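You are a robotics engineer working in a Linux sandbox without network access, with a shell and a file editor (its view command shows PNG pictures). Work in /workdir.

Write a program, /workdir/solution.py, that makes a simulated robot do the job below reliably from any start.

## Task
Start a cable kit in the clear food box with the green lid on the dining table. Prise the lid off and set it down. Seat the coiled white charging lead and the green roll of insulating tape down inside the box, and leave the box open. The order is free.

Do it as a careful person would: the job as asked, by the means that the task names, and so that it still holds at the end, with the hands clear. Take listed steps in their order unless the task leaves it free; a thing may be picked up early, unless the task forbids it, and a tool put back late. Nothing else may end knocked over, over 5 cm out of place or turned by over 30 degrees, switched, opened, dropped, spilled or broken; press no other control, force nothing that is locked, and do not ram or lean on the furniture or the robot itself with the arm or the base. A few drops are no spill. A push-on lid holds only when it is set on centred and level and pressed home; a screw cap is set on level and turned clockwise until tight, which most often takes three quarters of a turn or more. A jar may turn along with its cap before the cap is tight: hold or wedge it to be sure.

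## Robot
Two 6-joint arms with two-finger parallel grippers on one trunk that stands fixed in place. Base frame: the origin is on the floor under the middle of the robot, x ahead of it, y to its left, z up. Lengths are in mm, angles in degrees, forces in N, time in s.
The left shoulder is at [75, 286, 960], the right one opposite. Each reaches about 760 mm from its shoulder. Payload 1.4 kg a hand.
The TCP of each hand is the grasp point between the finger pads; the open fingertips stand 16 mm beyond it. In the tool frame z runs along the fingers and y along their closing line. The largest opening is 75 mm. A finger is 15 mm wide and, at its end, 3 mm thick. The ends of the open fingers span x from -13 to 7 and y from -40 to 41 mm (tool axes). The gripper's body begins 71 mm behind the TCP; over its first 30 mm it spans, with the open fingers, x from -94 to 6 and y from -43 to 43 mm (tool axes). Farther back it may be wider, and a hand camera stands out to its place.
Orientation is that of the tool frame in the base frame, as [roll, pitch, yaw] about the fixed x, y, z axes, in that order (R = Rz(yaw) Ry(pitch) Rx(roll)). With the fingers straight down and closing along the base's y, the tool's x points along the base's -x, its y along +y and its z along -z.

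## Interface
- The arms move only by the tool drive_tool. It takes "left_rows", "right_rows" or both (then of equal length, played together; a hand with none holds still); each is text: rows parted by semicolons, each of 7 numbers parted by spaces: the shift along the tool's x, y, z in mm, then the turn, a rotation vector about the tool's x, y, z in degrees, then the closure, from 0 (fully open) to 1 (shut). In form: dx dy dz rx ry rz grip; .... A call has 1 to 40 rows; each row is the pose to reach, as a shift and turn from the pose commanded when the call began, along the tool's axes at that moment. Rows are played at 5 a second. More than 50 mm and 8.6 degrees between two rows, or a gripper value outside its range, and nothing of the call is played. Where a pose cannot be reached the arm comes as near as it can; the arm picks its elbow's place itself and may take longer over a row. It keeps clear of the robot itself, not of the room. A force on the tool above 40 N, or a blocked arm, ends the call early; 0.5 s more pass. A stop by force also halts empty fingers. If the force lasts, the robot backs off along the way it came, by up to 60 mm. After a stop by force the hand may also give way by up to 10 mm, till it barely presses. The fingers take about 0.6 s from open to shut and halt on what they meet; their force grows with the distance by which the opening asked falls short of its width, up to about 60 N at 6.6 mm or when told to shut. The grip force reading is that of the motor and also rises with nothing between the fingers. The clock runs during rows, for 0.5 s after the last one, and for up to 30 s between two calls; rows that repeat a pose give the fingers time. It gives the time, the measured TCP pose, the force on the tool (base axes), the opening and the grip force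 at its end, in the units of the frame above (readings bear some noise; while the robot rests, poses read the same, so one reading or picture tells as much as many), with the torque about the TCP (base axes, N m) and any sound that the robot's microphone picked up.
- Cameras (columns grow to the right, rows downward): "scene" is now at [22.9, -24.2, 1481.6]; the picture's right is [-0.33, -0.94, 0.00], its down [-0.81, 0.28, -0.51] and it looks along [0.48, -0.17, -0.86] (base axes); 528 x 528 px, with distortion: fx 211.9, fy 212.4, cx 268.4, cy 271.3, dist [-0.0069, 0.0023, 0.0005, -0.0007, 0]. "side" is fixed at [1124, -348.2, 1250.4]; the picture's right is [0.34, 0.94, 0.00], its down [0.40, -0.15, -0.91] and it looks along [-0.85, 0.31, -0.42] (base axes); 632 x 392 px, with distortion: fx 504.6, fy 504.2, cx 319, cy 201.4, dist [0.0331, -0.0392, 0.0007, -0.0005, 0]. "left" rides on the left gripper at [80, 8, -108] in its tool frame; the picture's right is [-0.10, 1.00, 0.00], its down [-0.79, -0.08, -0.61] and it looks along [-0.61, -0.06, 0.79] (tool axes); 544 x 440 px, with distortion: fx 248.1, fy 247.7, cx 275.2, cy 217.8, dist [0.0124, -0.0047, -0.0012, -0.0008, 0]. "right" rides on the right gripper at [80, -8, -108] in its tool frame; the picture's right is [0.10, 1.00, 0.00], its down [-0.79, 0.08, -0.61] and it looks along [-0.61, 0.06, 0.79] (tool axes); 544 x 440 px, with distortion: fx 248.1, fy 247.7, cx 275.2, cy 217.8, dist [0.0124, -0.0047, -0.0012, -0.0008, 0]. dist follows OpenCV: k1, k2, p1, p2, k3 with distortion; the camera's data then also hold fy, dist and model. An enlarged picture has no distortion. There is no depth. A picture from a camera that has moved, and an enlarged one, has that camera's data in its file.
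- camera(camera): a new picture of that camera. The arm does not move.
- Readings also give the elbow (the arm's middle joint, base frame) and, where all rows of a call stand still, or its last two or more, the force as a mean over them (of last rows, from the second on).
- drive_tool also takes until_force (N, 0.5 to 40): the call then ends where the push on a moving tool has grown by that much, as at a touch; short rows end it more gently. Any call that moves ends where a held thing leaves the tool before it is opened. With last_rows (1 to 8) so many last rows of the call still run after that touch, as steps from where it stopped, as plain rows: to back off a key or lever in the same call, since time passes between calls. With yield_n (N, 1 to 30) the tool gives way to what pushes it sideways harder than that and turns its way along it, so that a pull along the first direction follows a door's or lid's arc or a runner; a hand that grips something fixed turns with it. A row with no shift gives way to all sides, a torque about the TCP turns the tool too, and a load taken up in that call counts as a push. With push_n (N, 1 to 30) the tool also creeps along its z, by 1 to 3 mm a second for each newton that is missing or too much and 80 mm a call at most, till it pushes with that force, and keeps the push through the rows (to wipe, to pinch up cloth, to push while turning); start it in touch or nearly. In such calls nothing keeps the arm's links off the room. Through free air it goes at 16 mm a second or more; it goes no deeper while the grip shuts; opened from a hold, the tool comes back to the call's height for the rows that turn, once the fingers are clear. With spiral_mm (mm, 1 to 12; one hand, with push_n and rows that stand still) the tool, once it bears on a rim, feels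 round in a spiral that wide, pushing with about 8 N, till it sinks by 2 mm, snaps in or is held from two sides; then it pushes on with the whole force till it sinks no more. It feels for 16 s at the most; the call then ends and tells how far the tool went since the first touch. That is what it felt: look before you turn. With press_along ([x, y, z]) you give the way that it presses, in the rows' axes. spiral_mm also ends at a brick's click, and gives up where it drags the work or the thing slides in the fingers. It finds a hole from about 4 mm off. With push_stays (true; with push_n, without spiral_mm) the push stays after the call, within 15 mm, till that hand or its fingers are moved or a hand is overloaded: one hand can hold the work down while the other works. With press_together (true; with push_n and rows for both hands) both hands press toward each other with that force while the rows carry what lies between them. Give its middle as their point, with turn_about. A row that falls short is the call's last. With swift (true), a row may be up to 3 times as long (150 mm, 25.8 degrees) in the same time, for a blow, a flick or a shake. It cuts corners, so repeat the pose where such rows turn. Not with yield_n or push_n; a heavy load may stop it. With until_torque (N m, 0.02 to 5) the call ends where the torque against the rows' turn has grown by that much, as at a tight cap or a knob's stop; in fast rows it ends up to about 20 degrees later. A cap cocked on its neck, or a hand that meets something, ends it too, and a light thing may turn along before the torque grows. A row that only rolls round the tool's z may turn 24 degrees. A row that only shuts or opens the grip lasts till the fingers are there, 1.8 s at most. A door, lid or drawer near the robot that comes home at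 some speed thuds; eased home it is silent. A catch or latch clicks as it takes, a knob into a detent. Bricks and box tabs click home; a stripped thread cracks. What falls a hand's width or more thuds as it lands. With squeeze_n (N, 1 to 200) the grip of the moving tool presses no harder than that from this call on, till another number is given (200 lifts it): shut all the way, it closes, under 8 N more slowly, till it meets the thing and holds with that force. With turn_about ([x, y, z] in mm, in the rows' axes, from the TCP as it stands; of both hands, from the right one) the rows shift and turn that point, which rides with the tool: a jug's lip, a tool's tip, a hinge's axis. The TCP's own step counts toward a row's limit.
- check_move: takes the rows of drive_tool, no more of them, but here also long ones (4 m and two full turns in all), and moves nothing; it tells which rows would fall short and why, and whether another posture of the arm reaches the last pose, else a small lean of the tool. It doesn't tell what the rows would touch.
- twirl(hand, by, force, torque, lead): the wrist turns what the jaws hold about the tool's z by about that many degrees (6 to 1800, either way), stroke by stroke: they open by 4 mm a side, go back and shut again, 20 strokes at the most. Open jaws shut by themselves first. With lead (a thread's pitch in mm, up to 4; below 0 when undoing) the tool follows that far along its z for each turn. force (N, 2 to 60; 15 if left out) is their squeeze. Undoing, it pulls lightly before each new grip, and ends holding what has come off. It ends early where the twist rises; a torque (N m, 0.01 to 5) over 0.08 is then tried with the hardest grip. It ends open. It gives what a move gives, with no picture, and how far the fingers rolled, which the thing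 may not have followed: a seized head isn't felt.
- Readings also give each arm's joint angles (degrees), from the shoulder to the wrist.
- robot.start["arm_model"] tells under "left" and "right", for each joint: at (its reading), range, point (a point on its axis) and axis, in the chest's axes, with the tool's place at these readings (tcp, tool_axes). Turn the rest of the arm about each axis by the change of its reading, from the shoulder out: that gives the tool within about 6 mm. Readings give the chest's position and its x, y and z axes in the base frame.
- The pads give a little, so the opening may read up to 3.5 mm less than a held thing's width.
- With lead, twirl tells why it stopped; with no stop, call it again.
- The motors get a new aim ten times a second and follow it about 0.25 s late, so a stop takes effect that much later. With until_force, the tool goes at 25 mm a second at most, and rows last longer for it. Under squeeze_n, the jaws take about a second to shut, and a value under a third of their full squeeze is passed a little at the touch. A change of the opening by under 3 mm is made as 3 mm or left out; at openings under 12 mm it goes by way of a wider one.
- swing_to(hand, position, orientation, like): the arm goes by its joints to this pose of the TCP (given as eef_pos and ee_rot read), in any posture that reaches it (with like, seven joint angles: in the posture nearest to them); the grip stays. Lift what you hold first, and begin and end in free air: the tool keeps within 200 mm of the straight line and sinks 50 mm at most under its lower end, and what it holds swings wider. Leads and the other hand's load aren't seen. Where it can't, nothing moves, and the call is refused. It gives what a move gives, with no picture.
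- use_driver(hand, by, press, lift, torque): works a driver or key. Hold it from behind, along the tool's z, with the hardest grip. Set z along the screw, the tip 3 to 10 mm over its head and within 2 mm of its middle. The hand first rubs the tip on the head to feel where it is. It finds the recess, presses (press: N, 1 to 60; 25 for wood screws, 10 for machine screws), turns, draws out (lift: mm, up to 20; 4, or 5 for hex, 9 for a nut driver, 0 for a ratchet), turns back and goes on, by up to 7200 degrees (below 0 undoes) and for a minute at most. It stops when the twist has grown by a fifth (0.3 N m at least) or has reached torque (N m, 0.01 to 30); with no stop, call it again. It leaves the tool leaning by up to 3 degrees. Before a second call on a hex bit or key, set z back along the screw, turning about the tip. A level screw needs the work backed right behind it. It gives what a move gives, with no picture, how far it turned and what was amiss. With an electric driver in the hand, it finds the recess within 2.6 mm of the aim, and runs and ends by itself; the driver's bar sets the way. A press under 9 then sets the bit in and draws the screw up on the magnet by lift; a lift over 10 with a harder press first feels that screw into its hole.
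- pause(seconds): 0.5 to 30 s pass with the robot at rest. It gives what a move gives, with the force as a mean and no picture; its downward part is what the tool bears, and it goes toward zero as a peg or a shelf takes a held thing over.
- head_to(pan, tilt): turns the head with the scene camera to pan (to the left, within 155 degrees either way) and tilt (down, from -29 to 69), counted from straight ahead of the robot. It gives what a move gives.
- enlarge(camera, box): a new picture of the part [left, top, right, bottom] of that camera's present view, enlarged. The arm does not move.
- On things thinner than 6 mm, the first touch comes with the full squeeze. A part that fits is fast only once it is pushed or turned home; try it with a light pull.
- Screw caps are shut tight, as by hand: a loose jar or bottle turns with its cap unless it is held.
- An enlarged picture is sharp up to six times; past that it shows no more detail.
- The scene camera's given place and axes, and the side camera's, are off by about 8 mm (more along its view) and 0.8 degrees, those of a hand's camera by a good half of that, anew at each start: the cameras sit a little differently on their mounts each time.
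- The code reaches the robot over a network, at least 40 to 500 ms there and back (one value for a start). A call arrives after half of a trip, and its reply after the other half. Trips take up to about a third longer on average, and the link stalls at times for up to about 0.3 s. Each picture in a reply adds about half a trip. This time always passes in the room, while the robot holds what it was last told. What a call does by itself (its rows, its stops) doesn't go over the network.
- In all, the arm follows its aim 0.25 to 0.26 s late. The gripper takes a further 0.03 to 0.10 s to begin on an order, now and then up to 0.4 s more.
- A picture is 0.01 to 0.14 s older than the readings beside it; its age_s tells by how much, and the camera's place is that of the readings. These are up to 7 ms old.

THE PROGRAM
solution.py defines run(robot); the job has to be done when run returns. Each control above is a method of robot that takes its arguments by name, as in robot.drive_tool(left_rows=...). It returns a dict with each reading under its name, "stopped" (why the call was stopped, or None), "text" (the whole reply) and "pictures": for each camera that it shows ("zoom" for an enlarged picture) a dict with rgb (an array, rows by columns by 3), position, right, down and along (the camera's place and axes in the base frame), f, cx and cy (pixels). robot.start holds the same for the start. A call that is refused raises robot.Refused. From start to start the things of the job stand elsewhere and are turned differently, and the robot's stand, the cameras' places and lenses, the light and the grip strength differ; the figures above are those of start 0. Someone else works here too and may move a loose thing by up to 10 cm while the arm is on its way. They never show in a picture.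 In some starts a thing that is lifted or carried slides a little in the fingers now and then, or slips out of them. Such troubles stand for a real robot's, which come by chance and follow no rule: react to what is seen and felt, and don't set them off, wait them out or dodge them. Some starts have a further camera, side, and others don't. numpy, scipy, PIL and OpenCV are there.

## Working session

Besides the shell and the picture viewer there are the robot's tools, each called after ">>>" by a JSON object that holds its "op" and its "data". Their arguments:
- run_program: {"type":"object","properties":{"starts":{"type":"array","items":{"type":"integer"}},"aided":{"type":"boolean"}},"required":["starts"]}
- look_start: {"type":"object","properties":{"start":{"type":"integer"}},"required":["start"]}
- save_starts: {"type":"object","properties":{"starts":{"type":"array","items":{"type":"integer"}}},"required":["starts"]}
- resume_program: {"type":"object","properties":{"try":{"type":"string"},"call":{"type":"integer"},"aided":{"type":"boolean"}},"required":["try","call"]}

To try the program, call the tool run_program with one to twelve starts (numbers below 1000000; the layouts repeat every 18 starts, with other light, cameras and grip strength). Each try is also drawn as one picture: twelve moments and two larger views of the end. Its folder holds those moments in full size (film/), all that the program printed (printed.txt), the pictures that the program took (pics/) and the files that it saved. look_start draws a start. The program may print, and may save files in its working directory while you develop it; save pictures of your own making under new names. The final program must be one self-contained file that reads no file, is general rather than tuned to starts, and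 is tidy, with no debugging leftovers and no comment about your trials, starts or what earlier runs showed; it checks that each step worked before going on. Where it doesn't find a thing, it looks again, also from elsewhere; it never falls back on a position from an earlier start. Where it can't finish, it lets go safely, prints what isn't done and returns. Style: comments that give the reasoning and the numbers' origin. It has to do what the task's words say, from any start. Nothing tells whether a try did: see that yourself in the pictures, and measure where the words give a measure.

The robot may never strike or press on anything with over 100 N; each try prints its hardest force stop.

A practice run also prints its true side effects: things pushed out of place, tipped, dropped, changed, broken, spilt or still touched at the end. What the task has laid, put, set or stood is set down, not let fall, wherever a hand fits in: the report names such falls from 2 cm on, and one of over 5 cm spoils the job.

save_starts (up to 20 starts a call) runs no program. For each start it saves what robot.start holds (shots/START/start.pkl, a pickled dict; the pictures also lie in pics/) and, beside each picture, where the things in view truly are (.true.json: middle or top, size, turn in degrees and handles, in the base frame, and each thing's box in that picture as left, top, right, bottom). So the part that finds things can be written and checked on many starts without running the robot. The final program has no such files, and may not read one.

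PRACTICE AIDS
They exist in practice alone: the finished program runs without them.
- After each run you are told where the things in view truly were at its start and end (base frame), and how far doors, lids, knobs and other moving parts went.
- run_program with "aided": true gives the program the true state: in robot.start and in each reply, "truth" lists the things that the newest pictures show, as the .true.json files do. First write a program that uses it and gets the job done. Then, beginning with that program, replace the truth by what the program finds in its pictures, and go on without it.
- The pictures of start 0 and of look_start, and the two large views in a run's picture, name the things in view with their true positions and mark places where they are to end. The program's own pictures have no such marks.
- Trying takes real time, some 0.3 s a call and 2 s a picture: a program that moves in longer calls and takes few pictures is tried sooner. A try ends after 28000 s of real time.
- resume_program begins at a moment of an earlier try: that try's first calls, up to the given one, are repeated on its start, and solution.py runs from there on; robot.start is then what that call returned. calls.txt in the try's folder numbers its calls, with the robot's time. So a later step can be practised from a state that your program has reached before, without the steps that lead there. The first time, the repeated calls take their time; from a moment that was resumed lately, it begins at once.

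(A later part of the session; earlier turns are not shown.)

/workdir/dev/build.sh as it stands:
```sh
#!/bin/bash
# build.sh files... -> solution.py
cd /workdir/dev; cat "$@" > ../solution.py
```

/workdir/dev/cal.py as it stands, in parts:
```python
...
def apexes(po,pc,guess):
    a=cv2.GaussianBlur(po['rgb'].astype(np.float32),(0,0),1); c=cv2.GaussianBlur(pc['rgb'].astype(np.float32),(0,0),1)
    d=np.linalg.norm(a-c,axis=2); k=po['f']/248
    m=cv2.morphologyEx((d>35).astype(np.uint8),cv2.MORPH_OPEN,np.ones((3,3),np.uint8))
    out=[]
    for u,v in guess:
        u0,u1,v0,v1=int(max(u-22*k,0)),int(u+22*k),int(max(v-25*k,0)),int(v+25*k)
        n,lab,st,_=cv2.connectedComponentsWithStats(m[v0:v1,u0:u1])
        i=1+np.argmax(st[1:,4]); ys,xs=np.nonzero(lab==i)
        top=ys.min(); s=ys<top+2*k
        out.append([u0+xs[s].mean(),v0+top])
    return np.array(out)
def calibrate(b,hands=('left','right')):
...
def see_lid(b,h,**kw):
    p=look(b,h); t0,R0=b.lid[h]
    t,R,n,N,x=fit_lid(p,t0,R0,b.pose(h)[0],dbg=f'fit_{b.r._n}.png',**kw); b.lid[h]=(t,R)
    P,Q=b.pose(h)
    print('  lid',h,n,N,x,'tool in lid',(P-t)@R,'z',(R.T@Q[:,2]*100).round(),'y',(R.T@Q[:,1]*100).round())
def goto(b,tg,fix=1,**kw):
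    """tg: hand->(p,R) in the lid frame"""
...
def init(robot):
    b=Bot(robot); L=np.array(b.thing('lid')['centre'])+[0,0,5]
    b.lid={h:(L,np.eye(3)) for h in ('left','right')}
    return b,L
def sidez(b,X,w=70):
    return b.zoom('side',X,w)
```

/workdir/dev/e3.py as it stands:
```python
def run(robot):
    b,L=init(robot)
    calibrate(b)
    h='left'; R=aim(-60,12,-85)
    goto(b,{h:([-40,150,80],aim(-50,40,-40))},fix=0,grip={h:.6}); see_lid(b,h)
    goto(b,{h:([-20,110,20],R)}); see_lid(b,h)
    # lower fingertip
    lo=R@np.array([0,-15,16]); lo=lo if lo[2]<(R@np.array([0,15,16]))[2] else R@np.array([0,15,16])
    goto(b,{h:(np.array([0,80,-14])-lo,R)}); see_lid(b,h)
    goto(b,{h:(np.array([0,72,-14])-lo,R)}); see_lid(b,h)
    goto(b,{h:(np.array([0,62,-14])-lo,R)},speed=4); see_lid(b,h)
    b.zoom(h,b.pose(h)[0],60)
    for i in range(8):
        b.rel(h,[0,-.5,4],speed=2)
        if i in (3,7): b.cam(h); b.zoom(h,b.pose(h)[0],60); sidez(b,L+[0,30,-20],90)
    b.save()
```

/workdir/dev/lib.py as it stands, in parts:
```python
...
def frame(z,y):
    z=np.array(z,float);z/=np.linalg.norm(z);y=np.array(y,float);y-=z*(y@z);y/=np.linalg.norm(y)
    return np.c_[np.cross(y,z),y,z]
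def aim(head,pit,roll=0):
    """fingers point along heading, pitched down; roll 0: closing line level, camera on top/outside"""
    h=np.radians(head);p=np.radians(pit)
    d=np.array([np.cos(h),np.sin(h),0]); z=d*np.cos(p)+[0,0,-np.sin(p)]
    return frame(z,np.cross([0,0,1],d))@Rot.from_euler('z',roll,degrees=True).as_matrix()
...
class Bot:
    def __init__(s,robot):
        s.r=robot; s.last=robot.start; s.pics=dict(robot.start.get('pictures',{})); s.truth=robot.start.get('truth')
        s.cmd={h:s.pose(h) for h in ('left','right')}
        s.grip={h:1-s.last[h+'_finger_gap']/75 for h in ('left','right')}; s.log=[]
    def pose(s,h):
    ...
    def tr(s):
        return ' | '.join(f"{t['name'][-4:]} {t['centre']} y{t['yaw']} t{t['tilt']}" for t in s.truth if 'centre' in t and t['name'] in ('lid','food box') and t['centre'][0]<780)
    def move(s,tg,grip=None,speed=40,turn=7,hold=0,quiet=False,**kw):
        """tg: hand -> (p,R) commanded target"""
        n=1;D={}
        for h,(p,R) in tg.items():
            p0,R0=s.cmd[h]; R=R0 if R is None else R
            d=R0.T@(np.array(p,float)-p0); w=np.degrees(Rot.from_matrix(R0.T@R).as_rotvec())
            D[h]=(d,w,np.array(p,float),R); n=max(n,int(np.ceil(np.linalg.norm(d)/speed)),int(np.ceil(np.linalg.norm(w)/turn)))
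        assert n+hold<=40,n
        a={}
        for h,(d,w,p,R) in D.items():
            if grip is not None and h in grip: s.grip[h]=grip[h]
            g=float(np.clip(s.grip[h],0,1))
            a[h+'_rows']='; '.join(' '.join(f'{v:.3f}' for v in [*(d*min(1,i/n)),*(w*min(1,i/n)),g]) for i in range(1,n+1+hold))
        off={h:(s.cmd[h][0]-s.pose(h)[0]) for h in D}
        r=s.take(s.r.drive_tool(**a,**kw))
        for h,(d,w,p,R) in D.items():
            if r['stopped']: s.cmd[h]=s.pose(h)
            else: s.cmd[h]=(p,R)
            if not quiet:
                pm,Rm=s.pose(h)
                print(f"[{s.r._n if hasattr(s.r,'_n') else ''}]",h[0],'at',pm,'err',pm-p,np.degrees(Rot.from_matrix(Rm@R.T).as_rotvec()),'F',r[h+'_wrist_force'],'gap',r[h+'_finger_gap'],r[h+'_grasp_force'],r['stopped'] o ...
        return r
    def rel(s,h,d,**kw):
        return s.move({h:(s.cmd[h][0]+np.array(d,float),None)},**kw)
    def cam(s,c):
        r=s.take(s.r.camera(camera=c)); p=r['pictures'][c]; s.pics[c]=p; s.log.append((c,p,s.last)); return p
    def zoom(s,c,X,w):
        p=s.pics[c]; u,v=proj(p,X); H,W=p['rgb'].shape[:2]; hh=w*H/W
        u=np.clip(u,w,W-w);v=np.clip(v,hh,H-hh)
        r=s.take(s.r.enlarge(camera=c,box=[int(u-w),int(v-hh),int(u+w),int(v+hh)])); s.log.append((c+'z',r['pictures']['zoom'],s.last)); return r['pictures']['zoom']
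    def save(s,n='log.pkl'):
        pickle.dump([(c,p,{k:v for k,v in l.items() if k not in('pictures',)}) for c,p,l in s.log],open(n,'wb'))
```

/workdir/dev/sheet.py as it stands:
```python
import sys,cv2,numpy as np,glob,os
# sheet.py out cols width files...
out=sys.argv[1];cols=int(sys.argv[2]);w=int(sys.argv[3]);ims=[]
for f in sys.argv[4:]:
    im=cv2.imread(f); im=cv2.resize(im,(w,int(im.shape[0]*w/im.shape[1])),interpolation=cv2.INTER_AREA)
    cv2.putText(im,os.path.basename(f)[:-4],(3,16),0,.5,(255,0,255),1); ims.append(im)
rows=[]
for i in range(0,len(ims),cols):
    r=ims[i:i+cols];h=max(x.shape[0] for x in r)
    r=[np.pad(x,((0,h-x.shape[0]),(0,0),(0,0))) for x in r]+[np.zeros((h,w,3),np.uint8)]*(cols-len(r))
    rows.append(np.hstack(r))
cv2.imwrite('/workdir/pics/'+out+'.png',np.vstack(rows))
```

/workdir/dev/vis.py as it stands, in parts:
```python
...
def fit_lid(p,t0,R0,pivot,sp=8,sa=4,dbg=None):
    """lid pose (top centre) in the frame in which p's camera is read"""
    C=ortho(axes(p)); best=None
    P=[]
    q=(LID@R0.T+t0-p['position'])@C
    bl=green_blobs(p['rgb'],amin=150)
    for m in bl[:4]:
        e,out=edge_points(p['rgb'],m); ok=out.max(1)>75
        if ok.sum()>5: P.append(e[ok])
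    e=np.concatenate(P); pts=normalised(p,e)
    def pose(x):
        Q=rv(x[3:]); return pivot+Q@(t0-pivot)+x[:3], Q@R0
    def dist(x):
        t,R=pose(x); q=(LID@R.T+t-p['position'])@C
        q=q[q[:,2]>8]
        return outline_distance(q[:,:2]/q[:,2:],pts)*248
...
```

>>> {"op": "run_program", "data": {"starts": [6], "aided": true}}

```text
start 6: the program ran to its end; ended at 37 s after 34 calls; force stops 0; side effects: none; picture: runs/005_start6/film.png
truly, at the start (base frame, mm): food box middle [530.0, 50.0, 795.0], turned 0.0 degrees; coiled charging lead middle [534.0, -101.0, 771.0], turned 180.0 degrees; insulating tape middle [482.0, 187.0, 769.0], turned -99.0 degrees; lid middle [530.0, 50.0, 828.0], turned 0.0 degrees
truly, at the end (base frame, mm): food box middle [530.0, 50.0, 795.0], turned 0.0 degrees; coiled charging lead middle [534.0, -101.0, 771.0], turned 180.0 degrees; insulating tape middle [482.0, 187.0, 769.0], turned -99.0 degrees; lid middle [530.0, 50.0, 828.0], turned 0.0 degrees; mayonnaise bottle middle [902.0, 153.0, 847.0], turned -40.0 degrees; lid middle [902.0, 153.0, 921.0], turned -40.0 degrees; chilli sauce bottle middle [903.0, 68.0, 829.0], turned -30.0 degrees; lid middle [903.0, 68.0, 886.0], turned -30.0 degrees; salt mill top middle [853.0, -44.0, 881.0], turned to 0.0 degrees (shut 0.0, open 360.0); salt mill middle [853.0, -44.0, 810.0], turned -90.0 degrees; condiment caddy middle [928.0, 155.0, 867.0], turned -87.0 degrees; relish bottle middle [946.0, 231.0, 842.0], turned -60.0 degrees; lid middle [946.0, 231.0, 911.0], turned -60.0 degrees
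truly, parts that move: salt mill top turns from 0 (shut) to 360 (open) degrees: 0 at the start, 0 to 0 on the way, 0 at the end
 4.1] [ 0.3 -0.8  0.3] F [1.7, -0.5, 2.9] gap 30.0 0.1    box [530.0, 50.0, 795.0] y0.0 t0 | lid [530.0, 50.0, 828.0] y0.0 t0
  lid left 104 413 [-10.   -1.8 -21.2  -1.6  -0.8   0.7] tool in lid [ -9.  110.5  40.1] z [ 48. -85. -24.] y [ -4.  25. -97.]
[13] l at [505.3 146.6 845.6] err [-2.3  1.   2.4] [-0.1  0.1  0.1] F [-1.5, 2.0, 0.1] gap 30.0 0.1    box [530.0, 50.0, 795.0] y0.0 t0 | lid [530.0, 50.0, 828.0] y0.0 t0
  lid left 155 333 [-0.1  4.3  7.6  1.3 -0.4  1.7] tool in lid [-7.1 85.4 -2.2] z [ 47. -86. -19.] y [ -3.  20. -98.]
[16] l at [504.8 143.8 852.5] err [-0.8  1.2 -3.9] [-0.4  0.6  0.1] F [3.0, 0.7, -3.7] gap 30.0 0.1    box [530.0, 50.0, 795.0] y0.0 t0 | lid [530.0, 50.0, 828.0] y0.0 t0
  lid left 39 455 [ -6.6  66.7 -24.7   1.5   1.   -2.1] tool in lid [ 2.7 16.1 29.4] z [ 53. -83. -18.] y [ -2.  20. -98.]
[19] l at [497.4 200.1 824.7] err [ 0.3 -1.3  1.7] [ 0.1 -0.2  0.3] F [-2.8, -0.4, 2.0] gap 30.0 0.0    box [530.0, 50.0, 795.0] y0.0 t0 | lid [530.0, 50.0, 828.0] y0.0 t0
  lid left 89 350 [  0.4  17.6  -7.5 -10.3  -0.7   2. ] tool in lid [-8.  53.4  6.1] z [ 44. -82. -37.] y [ -3.  39. -92.]
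[22] l at [497.5 200.1 825.1] err [ 0.4 -0.8 -1.9] [ 0.1 -0.2  0.3] F [-1.2, -0.2, -0.8] gap 30.0 0.2    box [530.0, 50.0, 795.0] y0.0 t0 | lid [530.0, 50.0, 828.0] y0.0 t0
[23] l at [497.2 199.9 825.6] err [ 0.1 -0.5 -5.4] [0.1 0.1 0.3] F [3.0, 0.0, -3.9] gap 30.0 0.2    box [530.0, 50.0, 795.0] y0.0 t0 | lid [530.0, 50.0, 828.0] y0.0 t0
[24] l at [497.6 199.7 829.6] err [ 0.5 -0.2 -5.4] [0.1 0.  0.3] F [0.5, -0.6, -2.0] gap 30.0 0.0    box [530.0, 50.0, 795.0] y0.0 t0 | lid [530.0, 50.0, 828.0] y0.0 t0
[25] l at [497.8 199.3 834.5] err [ 0.7 -0.1 -4.5] [ 0.  -0.1  0.3] F [2.8, -0.1, -3.4] gap 30.0 0.0    box [530.0, 50.0, 795.0] y0.0 t0 | lid [530.0, 50.0, 828.0] y0.0 t0
[29] l at [498.2 199.  838.7] err [ 1.1  0.1 -4.3] [ 0.1 -0.2  0.3] F [2.4, -0.4, -2.3] gap 30.0 0.0    box [530.0, 50.0, 795.0] y0.0 t0 | lid [530.0, 50.0, 828.0] y0.0 t0
[30] l at [498.2 198.6 842.7] err [ 1.1  0.2 -4.3] [ 0.1 -0.2  0.2] F [1.9, -0.5, -2.9] gap 30.0 0.0    box [530.0, 50.0, 795.0] y0.0 t0 | lid [530.0, 50.0, 828.0] y0.0 t0
[31] l at [497.6 198.4 846.5] err [ 0.5  0.5 -4.5] [ 0.  -0.1  0.2] F [2.3, -0.9, -2.7] gap 30.0 0.0    box [530.0, 50.0, 795.0] y0.0 t0 | lid [530.0, 50.0, 828.0] y0.0 t0
[32] l at [498.  197.9 851. ] err [ 0.9  0.5 -4. ] [ 0.1 -0.2  0.2] F [3.4, 0.0, -4.6] gap 30.0 0.0    box [530.0, 50.0, 795.0] y0.0 t0 | lid [530.0, 50.0, 828.0] y0.0 t0
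```

```bash
cd /workdir/runs/005_start6; head -7 printed.txt | cut -c1-170; ls fit*; python3 ../../dev/sheet.py s 3 440 $(ls -v fit_*.png)
```

```text
mount left [ -6.   -1.5 -19.6] [-9.5 -3.5 17.9  1.4 -8.4  2. ]
mount right [-2.4 -3.1 -0.2] [-0.4  1.3  0.5  0.1 -0.1 -1.5]
[7] l at [491.1 199.1 919. ] err [ 1.1 -0.7  6. ] [ 0.3 -0.6  0.2] F [3.3, -0.8, 2.7] gap 30.0 0.1    box [530.0, 50.0, 795.0] y0.0 t0 | lid [530.0, 50.0, 828.0] y0.0 t0
  lid left 190 303 [-11.6  11.   24.7  -0.8  -3.3  -1.5] tool in lid [-28.5 138.7  60.5] z [ 48. -56. -68.] y [ 28.  83. -49.]
[10] l at [500.6 169.  879.1] err [ 2.2 -0.4  4.1] [ 0.3 -0.8  0.3] F [1.7, -0.5, 2.9] gap 30.0 0.1    box [530.0, 50.0, 795.0] y0.0 t0 | lid [530.0, 50.0, 828.0] y0.0 t0
  lid left 104 413 [-10.   -1.8 -21.2  -1.6  -0.8   0.7] tool in lid [ -9.  110.5  40.1] z [ 48. -85. -24.] y [ -4.  25. -97.]
[13] l at [505.3 146.6 845.6] err [-2.3  1.   2.4] [-0.1  0.1  0.1] F [-1.5, 2.0, 0.1] gap 30.0 0.1    box [530.0, 50.0, 795.0] y0.0 t0 | lid [530.0, 50.0, 828.0] y0.0 t0
fit_11.png
fit_14.png
fit_17.png
fit_20.png
fit_8.png
```

View /workdir/pics/s.png

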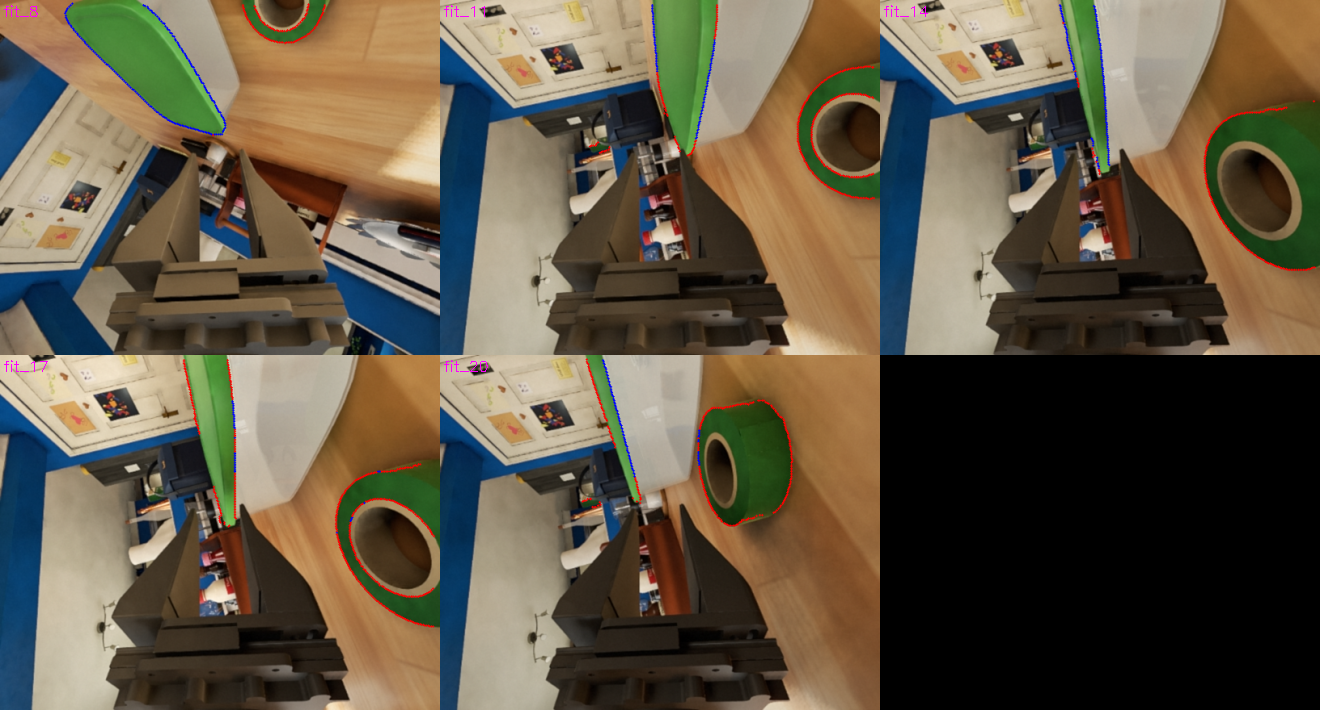

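```bash
cd /workdir/runs/005_start6; ls pics | head -20 | tr '\n' ' '; python3 - <<'E'
import cv2,numpy as np,glob
f=sorted(glob.glob('pics/*zoom.png'))[:4]; im=[cv2.imread(x) for x in f]
d=cv2.absdiff(im[0],im[2])
cv2.imwrite('../../pics/s.png',cv2.resize(np.hstack([im[0],im[2],np.clip(d.astype(int)*2,0,255).astype(np.uint8)]),None,fx=.8,fy=.8))
E
```

```text
000_left.json 000_left.png 000_right.json 000_right.png 000_scene.json 000_scene.png 000_side.json 000_side.png 001_zoom.json 001_zoom.png 002_zoom.json 002_zoom.png 005_zoom.json 005_zoom.png 006_zoom.json 006_zoom.png 008_left.json 008_left.png 012_left.json 012_left.png 
```

View /workdir/pics/s.png

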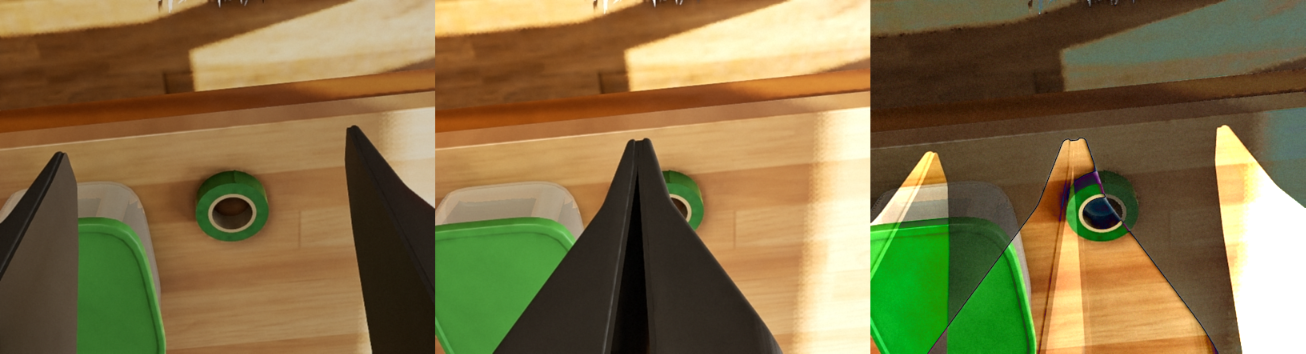

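```bash
cd /workdir/dev; python3 - <<'E'
s=open('cal.py').read()
s=s.replace("""    d=np.linalg.norm(a-c,axis=2); k=po['f']/248
    m=cv2.morphologyEx((d>35)""","""    a,c=np.log(a+20),np.log(c+20); ok=(np.maximum(a,c).max(2)<np.log(250)); ok[ok.shape[0]*2//3:]=False
    d=np.linalg.norm(a-c-np.median((a-c)[ok],axis=0),axis=2); k=po['f']/248
    m=cv2.morphologyEx((d>.45)""")
open('cal.py','w').write(s)
s=open('vis.py').read()
s=s.replace("""    for m in bl[:4]:
""","""    q=q[q[:,2]>8]; pm=np.zeros(p['rgb'].shape[:2],np.uint8)
    cv2.fillConvexPoly(pm,cv2.convexHull(np.clip(q[:,:2]/q[:,2:]*p['f']+[p['cx'],p['cy']],-3000,3000).astype(np.int32)),1)
    D=ndi.distance_transform_edt(1-pm)
    sc=[np.median(D[m]) for m in bl[:4]]
    for m in [m for m,s_ in zip(bl,sc) if s_<min(sc)+10]:
""")
open('vis.py','w').write(s)
s=open('lib.py').read()
s=s.replace("""h[0],'at',pm,'err',pm-p,np.degrees(Rot.from_matrix(Rm@R.T).as_rotvec()),'F',""","""h[0],'at',pm,'err',pm-p,'F',""")
s=s.replace("""f"{t['name'][-4:]} {t['centre']} y{t['yaw']} t{t['tilt']}" for""","""f"{t['name'][-3:]} {[int(v) for v in t['centre']]} y{t['yaw']:.0f} t{t['tilt']}" for""")
open('lib.py','w').write(s)
E
./build.sh lib.py vis.py cal.py e3.py
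```

```text
(no output)
```

>>> {"op": "run_program", "data": {"starts": [6], "aided": true}}

```text
start 6: the program ran to its end; ended at 33 s after 34 calls; force stops 0; side effects: none; picture: runs/006_start6/film.png
truly, at the start (base frame, mm): food box middle [530.0, 50.0, 795.0], turned 0.0 degrees; coiled charging lead middle [534.0, -101.0, 771.0], turned 180.0 degrees; insulating tape middle [482.0, 187.0, 769.0], turned -99.0 degrees; lid middle [530.0, 50.0, 828.0], turned 0.0 degrees
truly, at the end (base frame, mm): food box middle [530.0, 33.0, 795.0], turned 1.0 degrees; coiled charging lead middle [534.0, -101.0, 771.0], turned 180.0 degrees; food box top [530.0, 33.0, 764.0], turned 1.0 degrees; insulating tape middle [482.0, 187.0, 769.0], turned -99.0 degrees; lid middle [530.0, 33.0, 828.0], turned 1.0 degrees; salt mill top middle [853.0, -44.0, 881.0], turned to 0.0 degrees (shut 0.0, open 360.0); salt mill middle [853.0, -44.0, 810.0], turned -90.0 degrees; mayonnaise bottle middle [902.0, 153.0, 847.0], turned -40.0 degrees; lid middle [903.0, 68.0, 886.0], turned -30.0 degrees; chilli sauce bottle middle [903.0, 68.0, 829.0], turned -30.0 degrees; lid middle [902.0, 153.0, 921.0], turned -40.0 degrees; condiment caddy middle [928.0, 155.0, 867.0], turned -87.0 degrees; mill tray middle [898.0, -38.0, 767.0], turned -82.0 degrees; vinegar bottle middle [958.0, 86.0, 842.0], turned -50.0 degrees; lid middle [958.0, 86.0, 911.0], turned -50.0 degrees; relish bottle middle [946.0, 231.0, 842.0], turned -60.0 degrees
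truly, parts that move: salt mill top turns from 0 (shut) to 360 (open) degrees: 0 at the start, 0 to 0 on the way, 0 at the end
mount left [-7.1  3.1  6.8] [ 0.3 -1.2 -0.7  0.5  0.4  0.6]
mount right [-2.2 -3.2 -0.4] [-0.2  0.7  0.3  0.5 -0.1 -1.2]
[7] l at [491.2 199.5 919. ] err [ 1.2 -0.3  6. ] F [-4.0, -1.4, 2.3] gap 30.0 0.1   box [530, 50, 795] y0 t0 | lid [530, 50, 828] y0 t0
  lid left 190 191 [ 3.  -0.3  7.  -0.7 -3.3 -1.3] tool in lid [-42.2 149.8  79.2] z [ 48. -56. -68.] y [ 28.  83. -49.]
[10] l at [516.3 157.8 862.1] err [3.9 0.5 5.4] F [0.2, 0.5, 4.5] gap 30.0 0.1   box [530, 50, 795] y0 t0 | lid [530, 50, 828] y0 t0
  lid left 148 150 [-7.6 -1.5 -3.6  0.2 -0.9 -0.8] tool in lid [-11.8 111.1  23.6] z [ 50. -84. -21.] y [ -5.  22. -97.]
[13] l at [523.2 136.7 846.3] err [-1.2  1.9  4. ] F [-6.1, 2.5, 4.0] gap 30.0 0.1   box [530, 50, 795] y0 t0 | lid [530, 50, 828] y0 t0
  lid left 173 179 [-3.6  0.6  1.  -0.  -0.2  0.7] tool in lid [-1.8 89.9  5.9] z [ 48. -85. -21.] y [ -2.  22. -97.]
[16] l at [516.1 129.8 841.3] err [-2.6  1.9 -6.1] F [1.6, 0.9, -3.5] gap 30.0 0.1   box [530, 50, 795] y0 t0 | lid [530, 50, 828] y0 t0
  lid left 170 177 [-1.8  0.4  1.9 -0.1  0.   0.2] tool in lid [-7.4 82.5 -0.7] z [ 48. -85. -21.] y [ -3.  23. -97.]
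[19] l at [514.5 119.4 842.7] err [-0.5  2.4 -6.5] F [2.4, 1.1, -3.8] gap 30.0 0.0   box [530, 43, 795] y0 t0 | lid [530, 43, 828] y0 t0
  lid left 174 182 [-3.2 -4.4  0.9  0.   0.3 -0.9] tool in lid [-5.7 76.5 -0.3] z [ 50. -84. -21.] y [ -3.  22. -97.]
[22] l at [515.3 118.7 847.4] err [ 0.3  2.2 -5.8] F [3.7, 0.5, -2.5] gap 30.0 0.3   box [530, 42, 795] y0 t0 | lid [530, 42, 828] y0 t0
[23] l at [515.6 118.5 851. ] err [ 0.6  2.5 -6.2] F [3.2, 0.2, -3.6] gap 30.0 0.1   box [530, 41, 795] y0 t0 | lid [530, 41, 828] y0 t0
[24] l at [515.5 117.6 855. ] err [ 0.5  2.1 -6.2] F [3.6, -0.7, -3.4] gap 30.0 0.1   box [530, 40, 796] y0 t2 | lid [530, 40, 830] y0 t2
[25] l at [514.5 116.4 858.6] err [-0.5  1.4 -6.6] F [3.0, 0.8, -4.0] gap 30.0 0.1   box [530, 40, 798] y1 t3 | lid [530, 38, 831] y1 t3
[29] l at [514.5 115.7 862.3] err [-0.5  1.2 -6.9] F [2.4, 0.0, -5.4] gap 30.0 0.3   box [530, 39, 799] y1 t5 | lid [530, 36, 833] y1 t5
[30] l at [515.4 115.4 868.9] err [ 0.4  1.4 -4.3] F [2.0, 0.8, -2.2] gap 30.0 0.0   box [530, 33, 795] y1 t0 | lid [530, 33, 828] y1 t0
[31] l at [515.4 116.  872.6] err [ 0.4  2.5 -4.6] F [5.4, -1.0, -5.2] gap 30.0 0.1   box [530, 33, 795] y1 t0 | lid [530, 33, 828] y1 t0
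[32] l at [515.6 114.9 876.8] err [ 0.6  1.9 -4.4] F [2.8, 0.2, -3.0] gap 30.0 0.0   box [530, 33, 795] y1 t0 | lid [530, 33, 828] y1 t0
```

```bash
cd /workdir/runs/006_start6; head -7 printed.txt | cut -c1-170;  python3 ../../dev/sheet.py s 3 440 $(ls -v fit_*.png | tail -2) $(ls pics/*zoom.png | tail -5 | sed '2d')
```

```text
mount left [-7.1  3.1  6.8] [ 0.3 -1.2 -0.7  0.5  0.4  0.6]
mount right [-2.2 -3.2 -0.4] [-0.2  0.7  0.3  0.5 -0.1 -1.2]
[7] l at [491.2 199.5 919. ] err [ 1.2 -0.3  6. ] F [-4.0, -1.4, 2.3] gap 30.0 0.1   box [530, 50, 795] y0 t0 | lid [530, 50, 828] y0 t0
  lid left 190 191 [ 3.  -0.3  7.  -0.7 -3.3 -1.3] tool in lid [-42.2 149.8  79.2] z [ 48. -56. -68.] y [ 28.  83. -49.]
[10] l at [516.3 157.8 862.1] err [3.9 0.5 5.4] F [0.2, 0.5, 4.5] gap 30.0 0.1   box [530, 50, 795] y0 t0 | lid [530, 50, 828] y0 t0
  lid left 148 150 [-7.6 -1.5 -3.6  0.2 -0.9 -0.8] tool in lid [-11.8 111.1  23.6] z [ 50. -84. -21.] y [ -5.  22. -97.]
[13] l at [523.2 136.7 846.3] err [-1.2  1.9  4. ] F [-6.1, 2.5, 4.0] gap 30.0 0.1   box [530, 50, 795] y0 t0 | lid [530, 50, 828] y0 t0
```

View /workdir/pics/s.png

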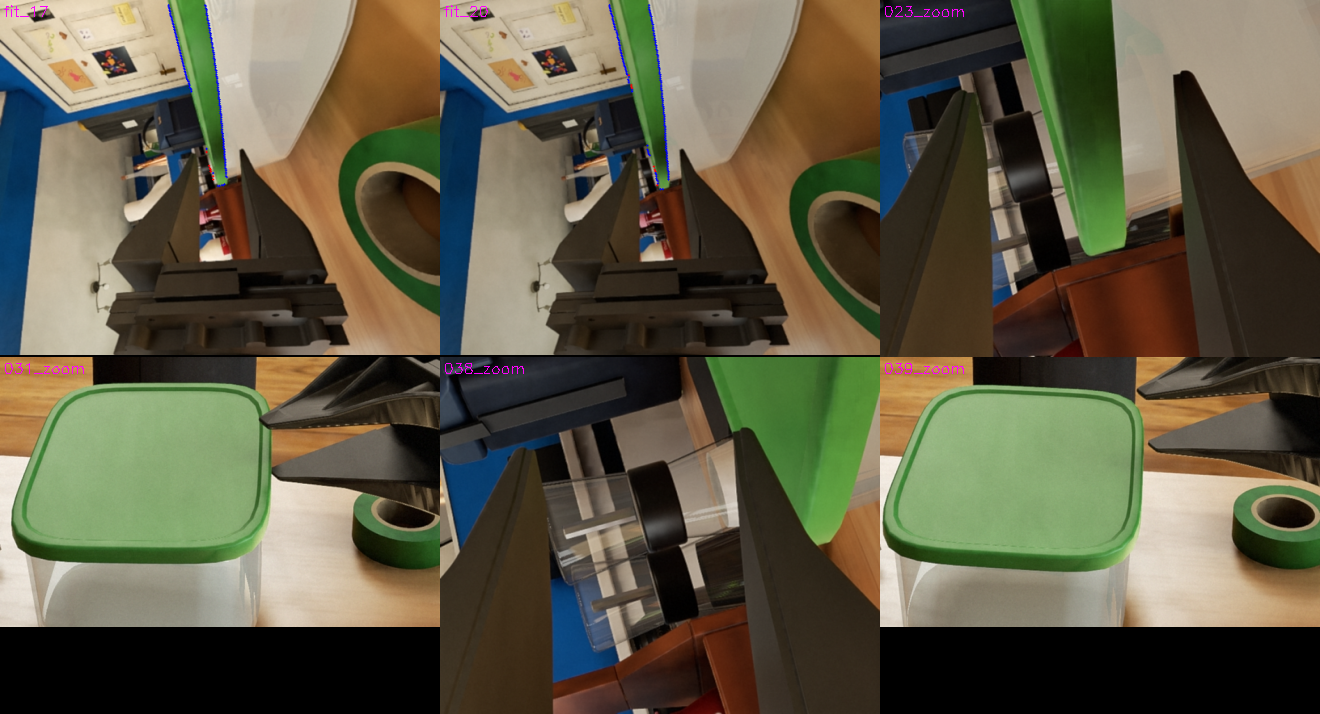

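```bash
cd /workdir/dev; cat > e4.py <<'E'
def run(robot):
    b,L=init(robot)
    b.grip['left']=.6
    h='right'; R=aim(35,60)
    b.move({h:(L+[-10,-15,70],R)},grip={h:1})
    b.move({h:(L+[-10,-15,28],R)},hold=2)
    b.rel(h,[0,0,-50],until_force=22,speed=5)
    print(b.last['text'][-700:])
    h='left'
    for i in range(10):
        b.rel(h,[0,-1.5,5],speed=2)
    b.cam('side'); sidez(b,L+[0,0,-20],90)
E
./build.sh lib.py vis.py cal.py e4.py; sed -n 17,21p ../runs/006_start6/calls.txt
```

```text
17 19.3 s drive_tool
18 20.4 s drive_tool
19 20.6 s camera
20 21.0 s enlarge
21 22.4 s drive_tool
```

>>> {"op": "resume_program", "data": {"try": "006_start6", "call": 18, "aided": true}}

```text
start 6: the program ran to its end; ended at 41 s after 15 calls; force stops 0; side effects: food box is still touched; food box/cap is still touched; picture: runs/007_start6/film.png
truly, at the start (base frame, mm): food box middle [530.0, 50.0, 795.0], turned 0.0 degrees; coiled charging lead middle [534.0, -101.0, 771.0], turned 180.0 degrees; insulating tape middle [482.0, 187.0, 769.0], turned -99.0 degrees; lid middle [530.0, 50.0, 828.0], turned 0.0 degrees
truly, at the end (base frame, mm): food box middle [544.0, 48.0, 800.0], turned 6.0 degrees; coiled charging lead middle [534.0, -101.0, 771.0], turned 180.0 degrees; insulating tape middle [482.0, 187.0, 769.0], turned -99.0 degrees; lid middle [545.0, 44.0, 833.0], turned 6.0 degrees; salt mill top middle [853.0, -44.0, 881.0], turned to 0.0 degrees (shut 0.0, open 360.0); salt mill middle [853.0, -44.0, 810.0], turned -90.0 degrees; chilli sauce bottle middle [903.0, 68.0, 829.0], turned -30.0 degrees; lid middle [903.0, 68.0, 886.0], turned -30.0 degrees; mayonnaise bottle middle [902.0, 153.0, 847.0],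 turned -40.0 degrees; mill tray middle [898.0, -38.0, 767.0], turned -82.0 degrees; lid middle [902.0, 153.0, 921.0], turned -40.0 degrees; condiment caddy middle [928.0, 155.0, 867.0], turned -87.0 degrees; pepper mill top middle [942.0, -32.0, 881.0], turned to 0.0 degrees (shut 0.0, open 360.0); pepper mill middle [942.0, -32.0, 810.0], turned -90.0 degrees; vinegar bottle middle [958.0, 86.0, 842.0], turned -50.0 degrees; wallet flap middle [922.0, -155.0, 780.0], turned to -0.0 degrees (shut 0.0, open 175.0)
truly, parts that move: salt mill top turns from 0 (shut) to 360 (open) degrees: 0 at the start, 0 to 0 on the way, 0 at the end; pepper mill top turns from 0 (shut) to 360 (open) degrees: 0 at the start, 0 to 0 on the way, 0 at the end; wallet flap turns from 0 (shut) to 175 (open) degrees: -0 at the start, -0 to -0 on the way, -0 at the end
[2] r at [519.   28.9 905.1] err [-1.   0.9  2.1] F [-8.8, -7.2, -2.3] gap 0.0 0.0   box [530, 43, 795] y0 t0 | lid [530, 43, 828] y0 t0
[3] r at [520.4  29.9 866.1] err [0.4 1.9 5.1] F [0.1, -0.4, 0.9] gap 0.0 0.1   box [530, 43, 795] y0 t0 | lid [530, 43, 828] y0 t0
[4] r at [525.7  33.2 857.9] err [ 5.7  5.2 46.9] F [-0.6, -0.6, 12.5] gap 0.0 0.0   box [535, 45, 795] y3 t0 | lid [535, 45, 828] y3 t0
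rist_force: [1.6, 0.7, -1.6]
left_torque: [-0.01, 0.05, -0.07]
left_finger_gap: 30.0
left_grasp_force: 0.0
left_joint angles: [2.3, 51.7, 0.0, 114.8, -59.0, 33.4, 66.7]
left_elbow: [286.9, 290.9, 1123.8]
right_eef_pos: [525.7, 33.2, 857.9]
right_ee_rot: [-180.0, 33.5, -145.4]
right_wrist_force: [-0.6, -0.6, 12.5]
right_torque: [-0.12, 0.26, -0.07]
right_finger_gap: 0.0
right_grasp_force: 0.0
right_joint angles: [35.7, 51.9, 0.0, 61.0, 33.5, 90.5, 0.9]
right_elbow: [245.0, -167.2, 1122.9]
right joints allow a turn about the tool's z of: [120.0, -120.0]
chest position: [-0.4, -0.1, 960.0]
chest axes: [[1.0, 0.0, 0.0003], [0.0, 1.0, 0.0001], [-0.0003, -0.0001, 1.0]]
head pan, tilt: [-0.3, 54.3]
[5] l at [517.6 121.  845.1] err [ 3.   3.2 -2.7] F [4.1, 2.0, -6.3] gap 30.4 0.4   box [537, 46, 795] y3 t0 | lid [537, 46, 828] y3 t0
[6] l at [517.3 121.4 847.8] err [ 2.7  5.1 -5. ] F [2.9, 1.1, -3.9] gap 30.0 0.1   box [537, 46, 795] y3 t0 | lid [537, 46, 828] y3 t0
[7] l at [517.6 121.2 851. ] err [ 3.   6.4 -6.8] F [3.3, 1.4, -6.8] gap 30.4 1.3   box [538, 46, 795] y3 t0 | lid [538, 46, 828] y3 t0
[8] l at [518.  121.5 852.8] err [  3.4   8.2 -10. ] F [4.1, 3.4, -6.2] gap 30.4 1.1   box [539, 46, 795] y3 t0 | lid [539, 46, 828] y3 t0
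[9] l at [518.9 121.  853.4] err [  4.3   9.2 -14.4] F [3.9, 2.9, -7.7] gap 30.4 1.6   box [539, 46, 795] y3 t0 | lid [539, 46, 828] y3 t0
[10] l at [519.5 121.  854.4] err [  4.9  10.7 -18.4] F [4.9, 3.1, -8.1] gap 30.4 2.2   box [539, 46, 795] y3 t0 | lid [539, 46, 828] y3 t0
[11] l at [520.1 120.4 855.3] err [  5.5  11.6 -22.5] F [5.3, 2.5, -8.5] gap 30.4 2.2   box [540, 46, 795] y3 t0 | lid [540, 46, 829] y3 t0
[12] l at [520.8 119.9 856.8] err [  6.2  12.6 -26. ] F [4.9, 2.3, -8.8] gap 30.4 2.8   box [540, 46, 795] y3 t1 | lid [540, 46, 829] y3 t1
[13] l at [520.8 118.6 861.4] err [  6.2  12.8 -26.4] F [2.0, 3.5, -6.5] gap 30.4 2.4   box [542, 47, 798] y5 t3 | lid [542, 45, 831] y5 t3
[14] l at [521.4 117.6 867. ] err [  6.8  13.3 -25.8] F [3.0, 3.9, -10.3] gap 30.4 2.3   box [544, 48, 800] y6 t5 | lid [545, 44, 833] y6 t6
```

```bash
cd /workdir/dev; python3 - <<'E'
s=open('lib.py').read()
s=s.replace("""            else: s.cmd[h]=(p,R)
""","""            else: s.cmd[h]=(p,R); s.moves.append((h,p,R,{k:v for k,v in r.items() if k.startswith(h)}))
""").replace("s.log=[]","s.log=[]; s.moves=[]").replace("""    def save(s,n='log.pkl'):
""","""    def save(s,n='log.pkl'):
        pickle.dump((s.moves,{k:v for k,v in s.r.start.items() if k!='pictures'}),open('moves.pkl','wb'))
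""")
s+='''
def wall_pose(sgn,head,pit,lead):
    """sgn +1: left wall. returns R and u (upper tip -> lower tip)"""
    n=np.array([0,-sgn,0.]); h=np.radians(head)*-sgn; p=np.radians(pit)
    z=np.array([np.cos(h)*np.cos(p),np.sin(h)*np.cos(p),-np.sin(p)])
    npp=n-z*(z@n); m=np.linalg.norm(npp); npp/=m
    u0=np.cross(z,npp); u0*=-np.sign(u0[2]); ph=np.arcsin(np.sin(np.radians(lead))/m)
    u=u0*np.cos(ph)+npp*np.sin(ph)
    return frame(z,u*sgn),u
'''
open('lib.py','w').write(s)
E
cat > e5.py <<'E'
def run(robot):
    b,L=init(robot)
    calibrate(b)
    Rl,ul=wall_pose(1,52,14,8); Rr,ur=wall_pose(-1,65,22,5)
    print(ul,ur,Rl,Rr)
    gl,gr=10,40
    goto(b,{'left':([-40,150,80],aim(-50,40,-40)),'right':([-40,-150,80],aim(50,40,40))},fix=0,grip={'left':1-gl/75,'right':1-gr/75},squeeze_n=200); see_lid(b,'left'); see_lid(b,'right')
    tl=Rl@[4,0,16]-ul*(gl/2+3); tr=Rr@[4,0,16]-ur*(gr/2+3)
    def tg(y,z): return {'left':(np.array([0,y,z])-tl,Rl),'right':(np.array([15,-y,z])-tr,Rr)}
    goto(b,tg(90,10)); see_lid(b,'left'); see_lid(b,'right')
    goto(b,tg(76,-14)); see_lid(b,'left'); see_lid(b,'right')
    goto(b,tg(70,-14)); see_lid(b,'left'); see_lid(b,'right')
    for i in range(5):
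        b.move({'left':(b.cmd['left'][0]+[0,-10,0],None),'right':(b.cmd['right'][0]+[0,10,0],None)},speed=4,hold=2)
    see_lid(b,'left'); b.zoom('left',b.pose('left')[0],60); b.cam('right'); sidez(b,L+[0,0,-20],110)
    print('OPEN')
    for i in range(8):
        gl+=3.2
        b.move({'left':(b.cmd['left'][0]-ul*1.6,None)},grip={'left':1-gl/75},hold=3)
    see_lid(b,'left'); b.zoom('left',b.pose('left')[0],60); sidez(b,L+[0,0,-20],110)
    b.save()
E
./build.sh lib.py vis.py cal.py e5.py
```

```text
(no output)
```

>>> {"op": "run_program", "data": {"starts": [1], "aided": true}}

```text
start 1: the program ran to its end; ended at 52 s after 40 calls; force stops 0; side effects: none; picture: runs/008_start1/film.png
truly, at the start (base frame, mm): food box middle [530.0, 0.0, 795.0], turned 0.0 degrees; coiled charging lead middle [589.0, -289.0, 771.0], turned 52.0 degrees; food box top [530.0, 0.0, 764.0], turned 0.0 degrees; insulating tape middle [563.0, 191.0, 769.0], turned -39.0 degrees; lid middle [530.0, 0.0, 828.0], turned 0.0 degrees
truly, at the end (base frame, mm): food box middle [635.0, 22.0, 795.0], turned 46.0 degrees; coiled charging lead middle [589.0, -289.0, 771.0], turned 52.0 degrees; food box top [635.0, 22.0, 764.0], turned 46.0 degrees; insulating tape middle [579.0, 187.0, 769.0], turned -32.0 degrees; lid middle [635.0, 22.0, 828.0], turned 46.0 degrees; salt mill middle [853.0, -94.0, 810.0], turned -90.0 degrees; salt mill top middle [853.0, -94.0, 881.0], turned to 0.0 degrees (shut 0.0, open 360.0); mill tray middle [898.0, -88.0, 767.0], turned -82.0 degrees; chilli sauce bottle middle [902.0, 18.0, 829.0], turned -30.0 degrees; lid middle [903.0, 18.0, 886.0], turned -30.0 degrees; mayonnaise bottle middle [902.0, 103.0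, 847.0], turned -40.0 degrees; lid middle [902.0, 103.0, 921.0], turned -40.0 degrees; pepper mill middle [942.0, -82.0, 810.0], turned -90.0 degrees; pepper mill top middle [942.0, -82.0, 881.0], turned to 0.0 degrees (shut 0.0, open 360.0); condiment caddy middle [928.0, 105.0, 867.0], turned -87.0 degrees; wallet flap middle [922.0, -205.0, 780.0], turned to -0.0 degrees (shut 0.0, open 175.0)
truly, parts that move: salt mill top turns from 0 (shut) to 360 (open) degrees: 0 at the start, 0 to 0 on the way, 0 at the end; wallet flap turns from 0 (shut) to 175 (open) degrees: -0 at the start, -0 to -0 on the way, -0 at the end; pepper mill top turns from 0 (shut) to 360 (open) degrees: 0 at the start, 0 to 0 on the way, 0 at the end
 -1, 795] y0 t0 | lid [532, -1, 829] y0 t0
[23] l at [532.2  76.3 813.7] err [11.  17.1  7.9] F [-3.3, 6.4, 5.1] gap 10.0 0.0   box [537, -2, 798] y-2 t4 | lid [538, 0, 832] y-2 t4
[23] r at [538.5 -78.2 836.8] err [ 27.  -21.9  57.8] F [-10.4, -12.4, 19.8] gap 39.2 0.1   box [537, -2, 798] y-2 t4 | lid [538, 0, 832] y-2 t4
[24] l at [524.4  50.1 814.8] err [3.2 0.9 9. ] F [-1.7, 1.0, 3.3] gap 10.0 0.2   box [627, 24, 795] y45 t0 | lid [627, 24, 828] y45 t0
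[24] r at [540.6 -58.8 836.6] err [ 29.1 -12.5  57.6] F [-6.0, -7.5, 15.8] gap 39.2 0.0   box [627, 24, 795] y45 t0 | lid [627, 24, 828] y45 t0
[25] l at [522.7  41.1 815. ] err [1.5 1.9 9.2] F [-2.7, 1.5, 3.5] gap 10.0 0.0   box [627, 24, 795] y45 t0 | lid [627, 24, 828] y45 t0
[25] r at [540.7 -48.  836.8] err [ 29.2 -11.7  57.8] F [-4.8, -8.4, 15.4] gap 39.2 0.1   box [627, 24, 795] y45 t0 | lid [627, 24, 828] y45 t0
[26] l at [522.8  32.2 814.7] err [1.6 3.  8.9] F [-2.0, 2.2, 4.7] gap 10.0 0.1   box [627, 24, 795] y45 t0 | lid [627, 24, 828] y45 t0
[26] r at [541.3 -38.5 837.1] err [ 29.8 -12.2  58.1] F [-6.0, -8.4, 14.7] gap 39.2 0.1   box [627, 24, 795] y45 t0 | lid [627, 24, 828] y45 t0
  lid left 38 85 [14.9  6.2 19.9  3.8  6.3  2.2] tool in lid [-24.1  28.3 -35.4] z [ 59. -80. -11.] y [-41. -18. -89.]
OPEN
[31] l at [523.6  32.1 816.4] err [1.5 2.7 9.2] F [-3.5, 2.0, 4.2] gap 13.2 0.1   box [627, 24, 795] y45 t0 | lid [627, 24, 828] y45 t0
[32] l at [524.2  32.1 817.8] err [1.3 2.4 9.3] F [-2.9, 2.0, 3.5] gap 16.0 0.0   box [629, 23, 795] y45 t0 | lid [629, 23, 828] y45 t0
[33] l at [525.4  32.  819.3] err [1.7 2.1 9.4] F [-2.7, 1.2, 2.0] gap 20.0 0.0   box [631, 23, 795] y45 t0 | lid [631, 23, 828] y45 t0
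[34] l at [525.8  31.9 820.6] err [1.3 1.8 9.4] F [-3.0, 0.5, 1.7] gap 22.8 0.0   box [632, 22, 795] y45 t0 | lid [632, 22, 828] y45 t0
[35] l at [527.8  31.7 822.1] err [2.4 1.4 9.5] F [-2.6, 1.1, 2.6] gap 25.6 0.1   box [634, 22, 795] y46 t0 | lid [634, 22, 828] y46 t0
[36] l at [528.3  32.4 823.7] err [2.1 1.9 9.8] F [-2.9, 1.3, 1.2] gap 29.2 0.0   box [635, 22, 795] y46 t0 | lid [635, 22, 828] y46 t0
[37] l at [529.2  32.2 825. ] err [2.2 1.4 9.7] F [-2.5, 1.1, 1.4] gap 32.0 0.0   box [635, 22, 795] y46 t0 | lid [635, 22, 828] y46 t0
[38] l at [530.1  32.4 826.6] err [ 2.2  1.4 10. ] F [-0.9, 2.2, 1.5] gap 36.0 0.2   box [635, 22, 795] y46 t0 | lid [635, 22, 828] y46 t0
  lid left 69 99 [ 2.8 -0.6  5.   2.3  0.6  0.3] tool in lid [-20.3  29.2 -28.1] z [ 59. -81.  -6.] y [-38. -22. -90.]
```

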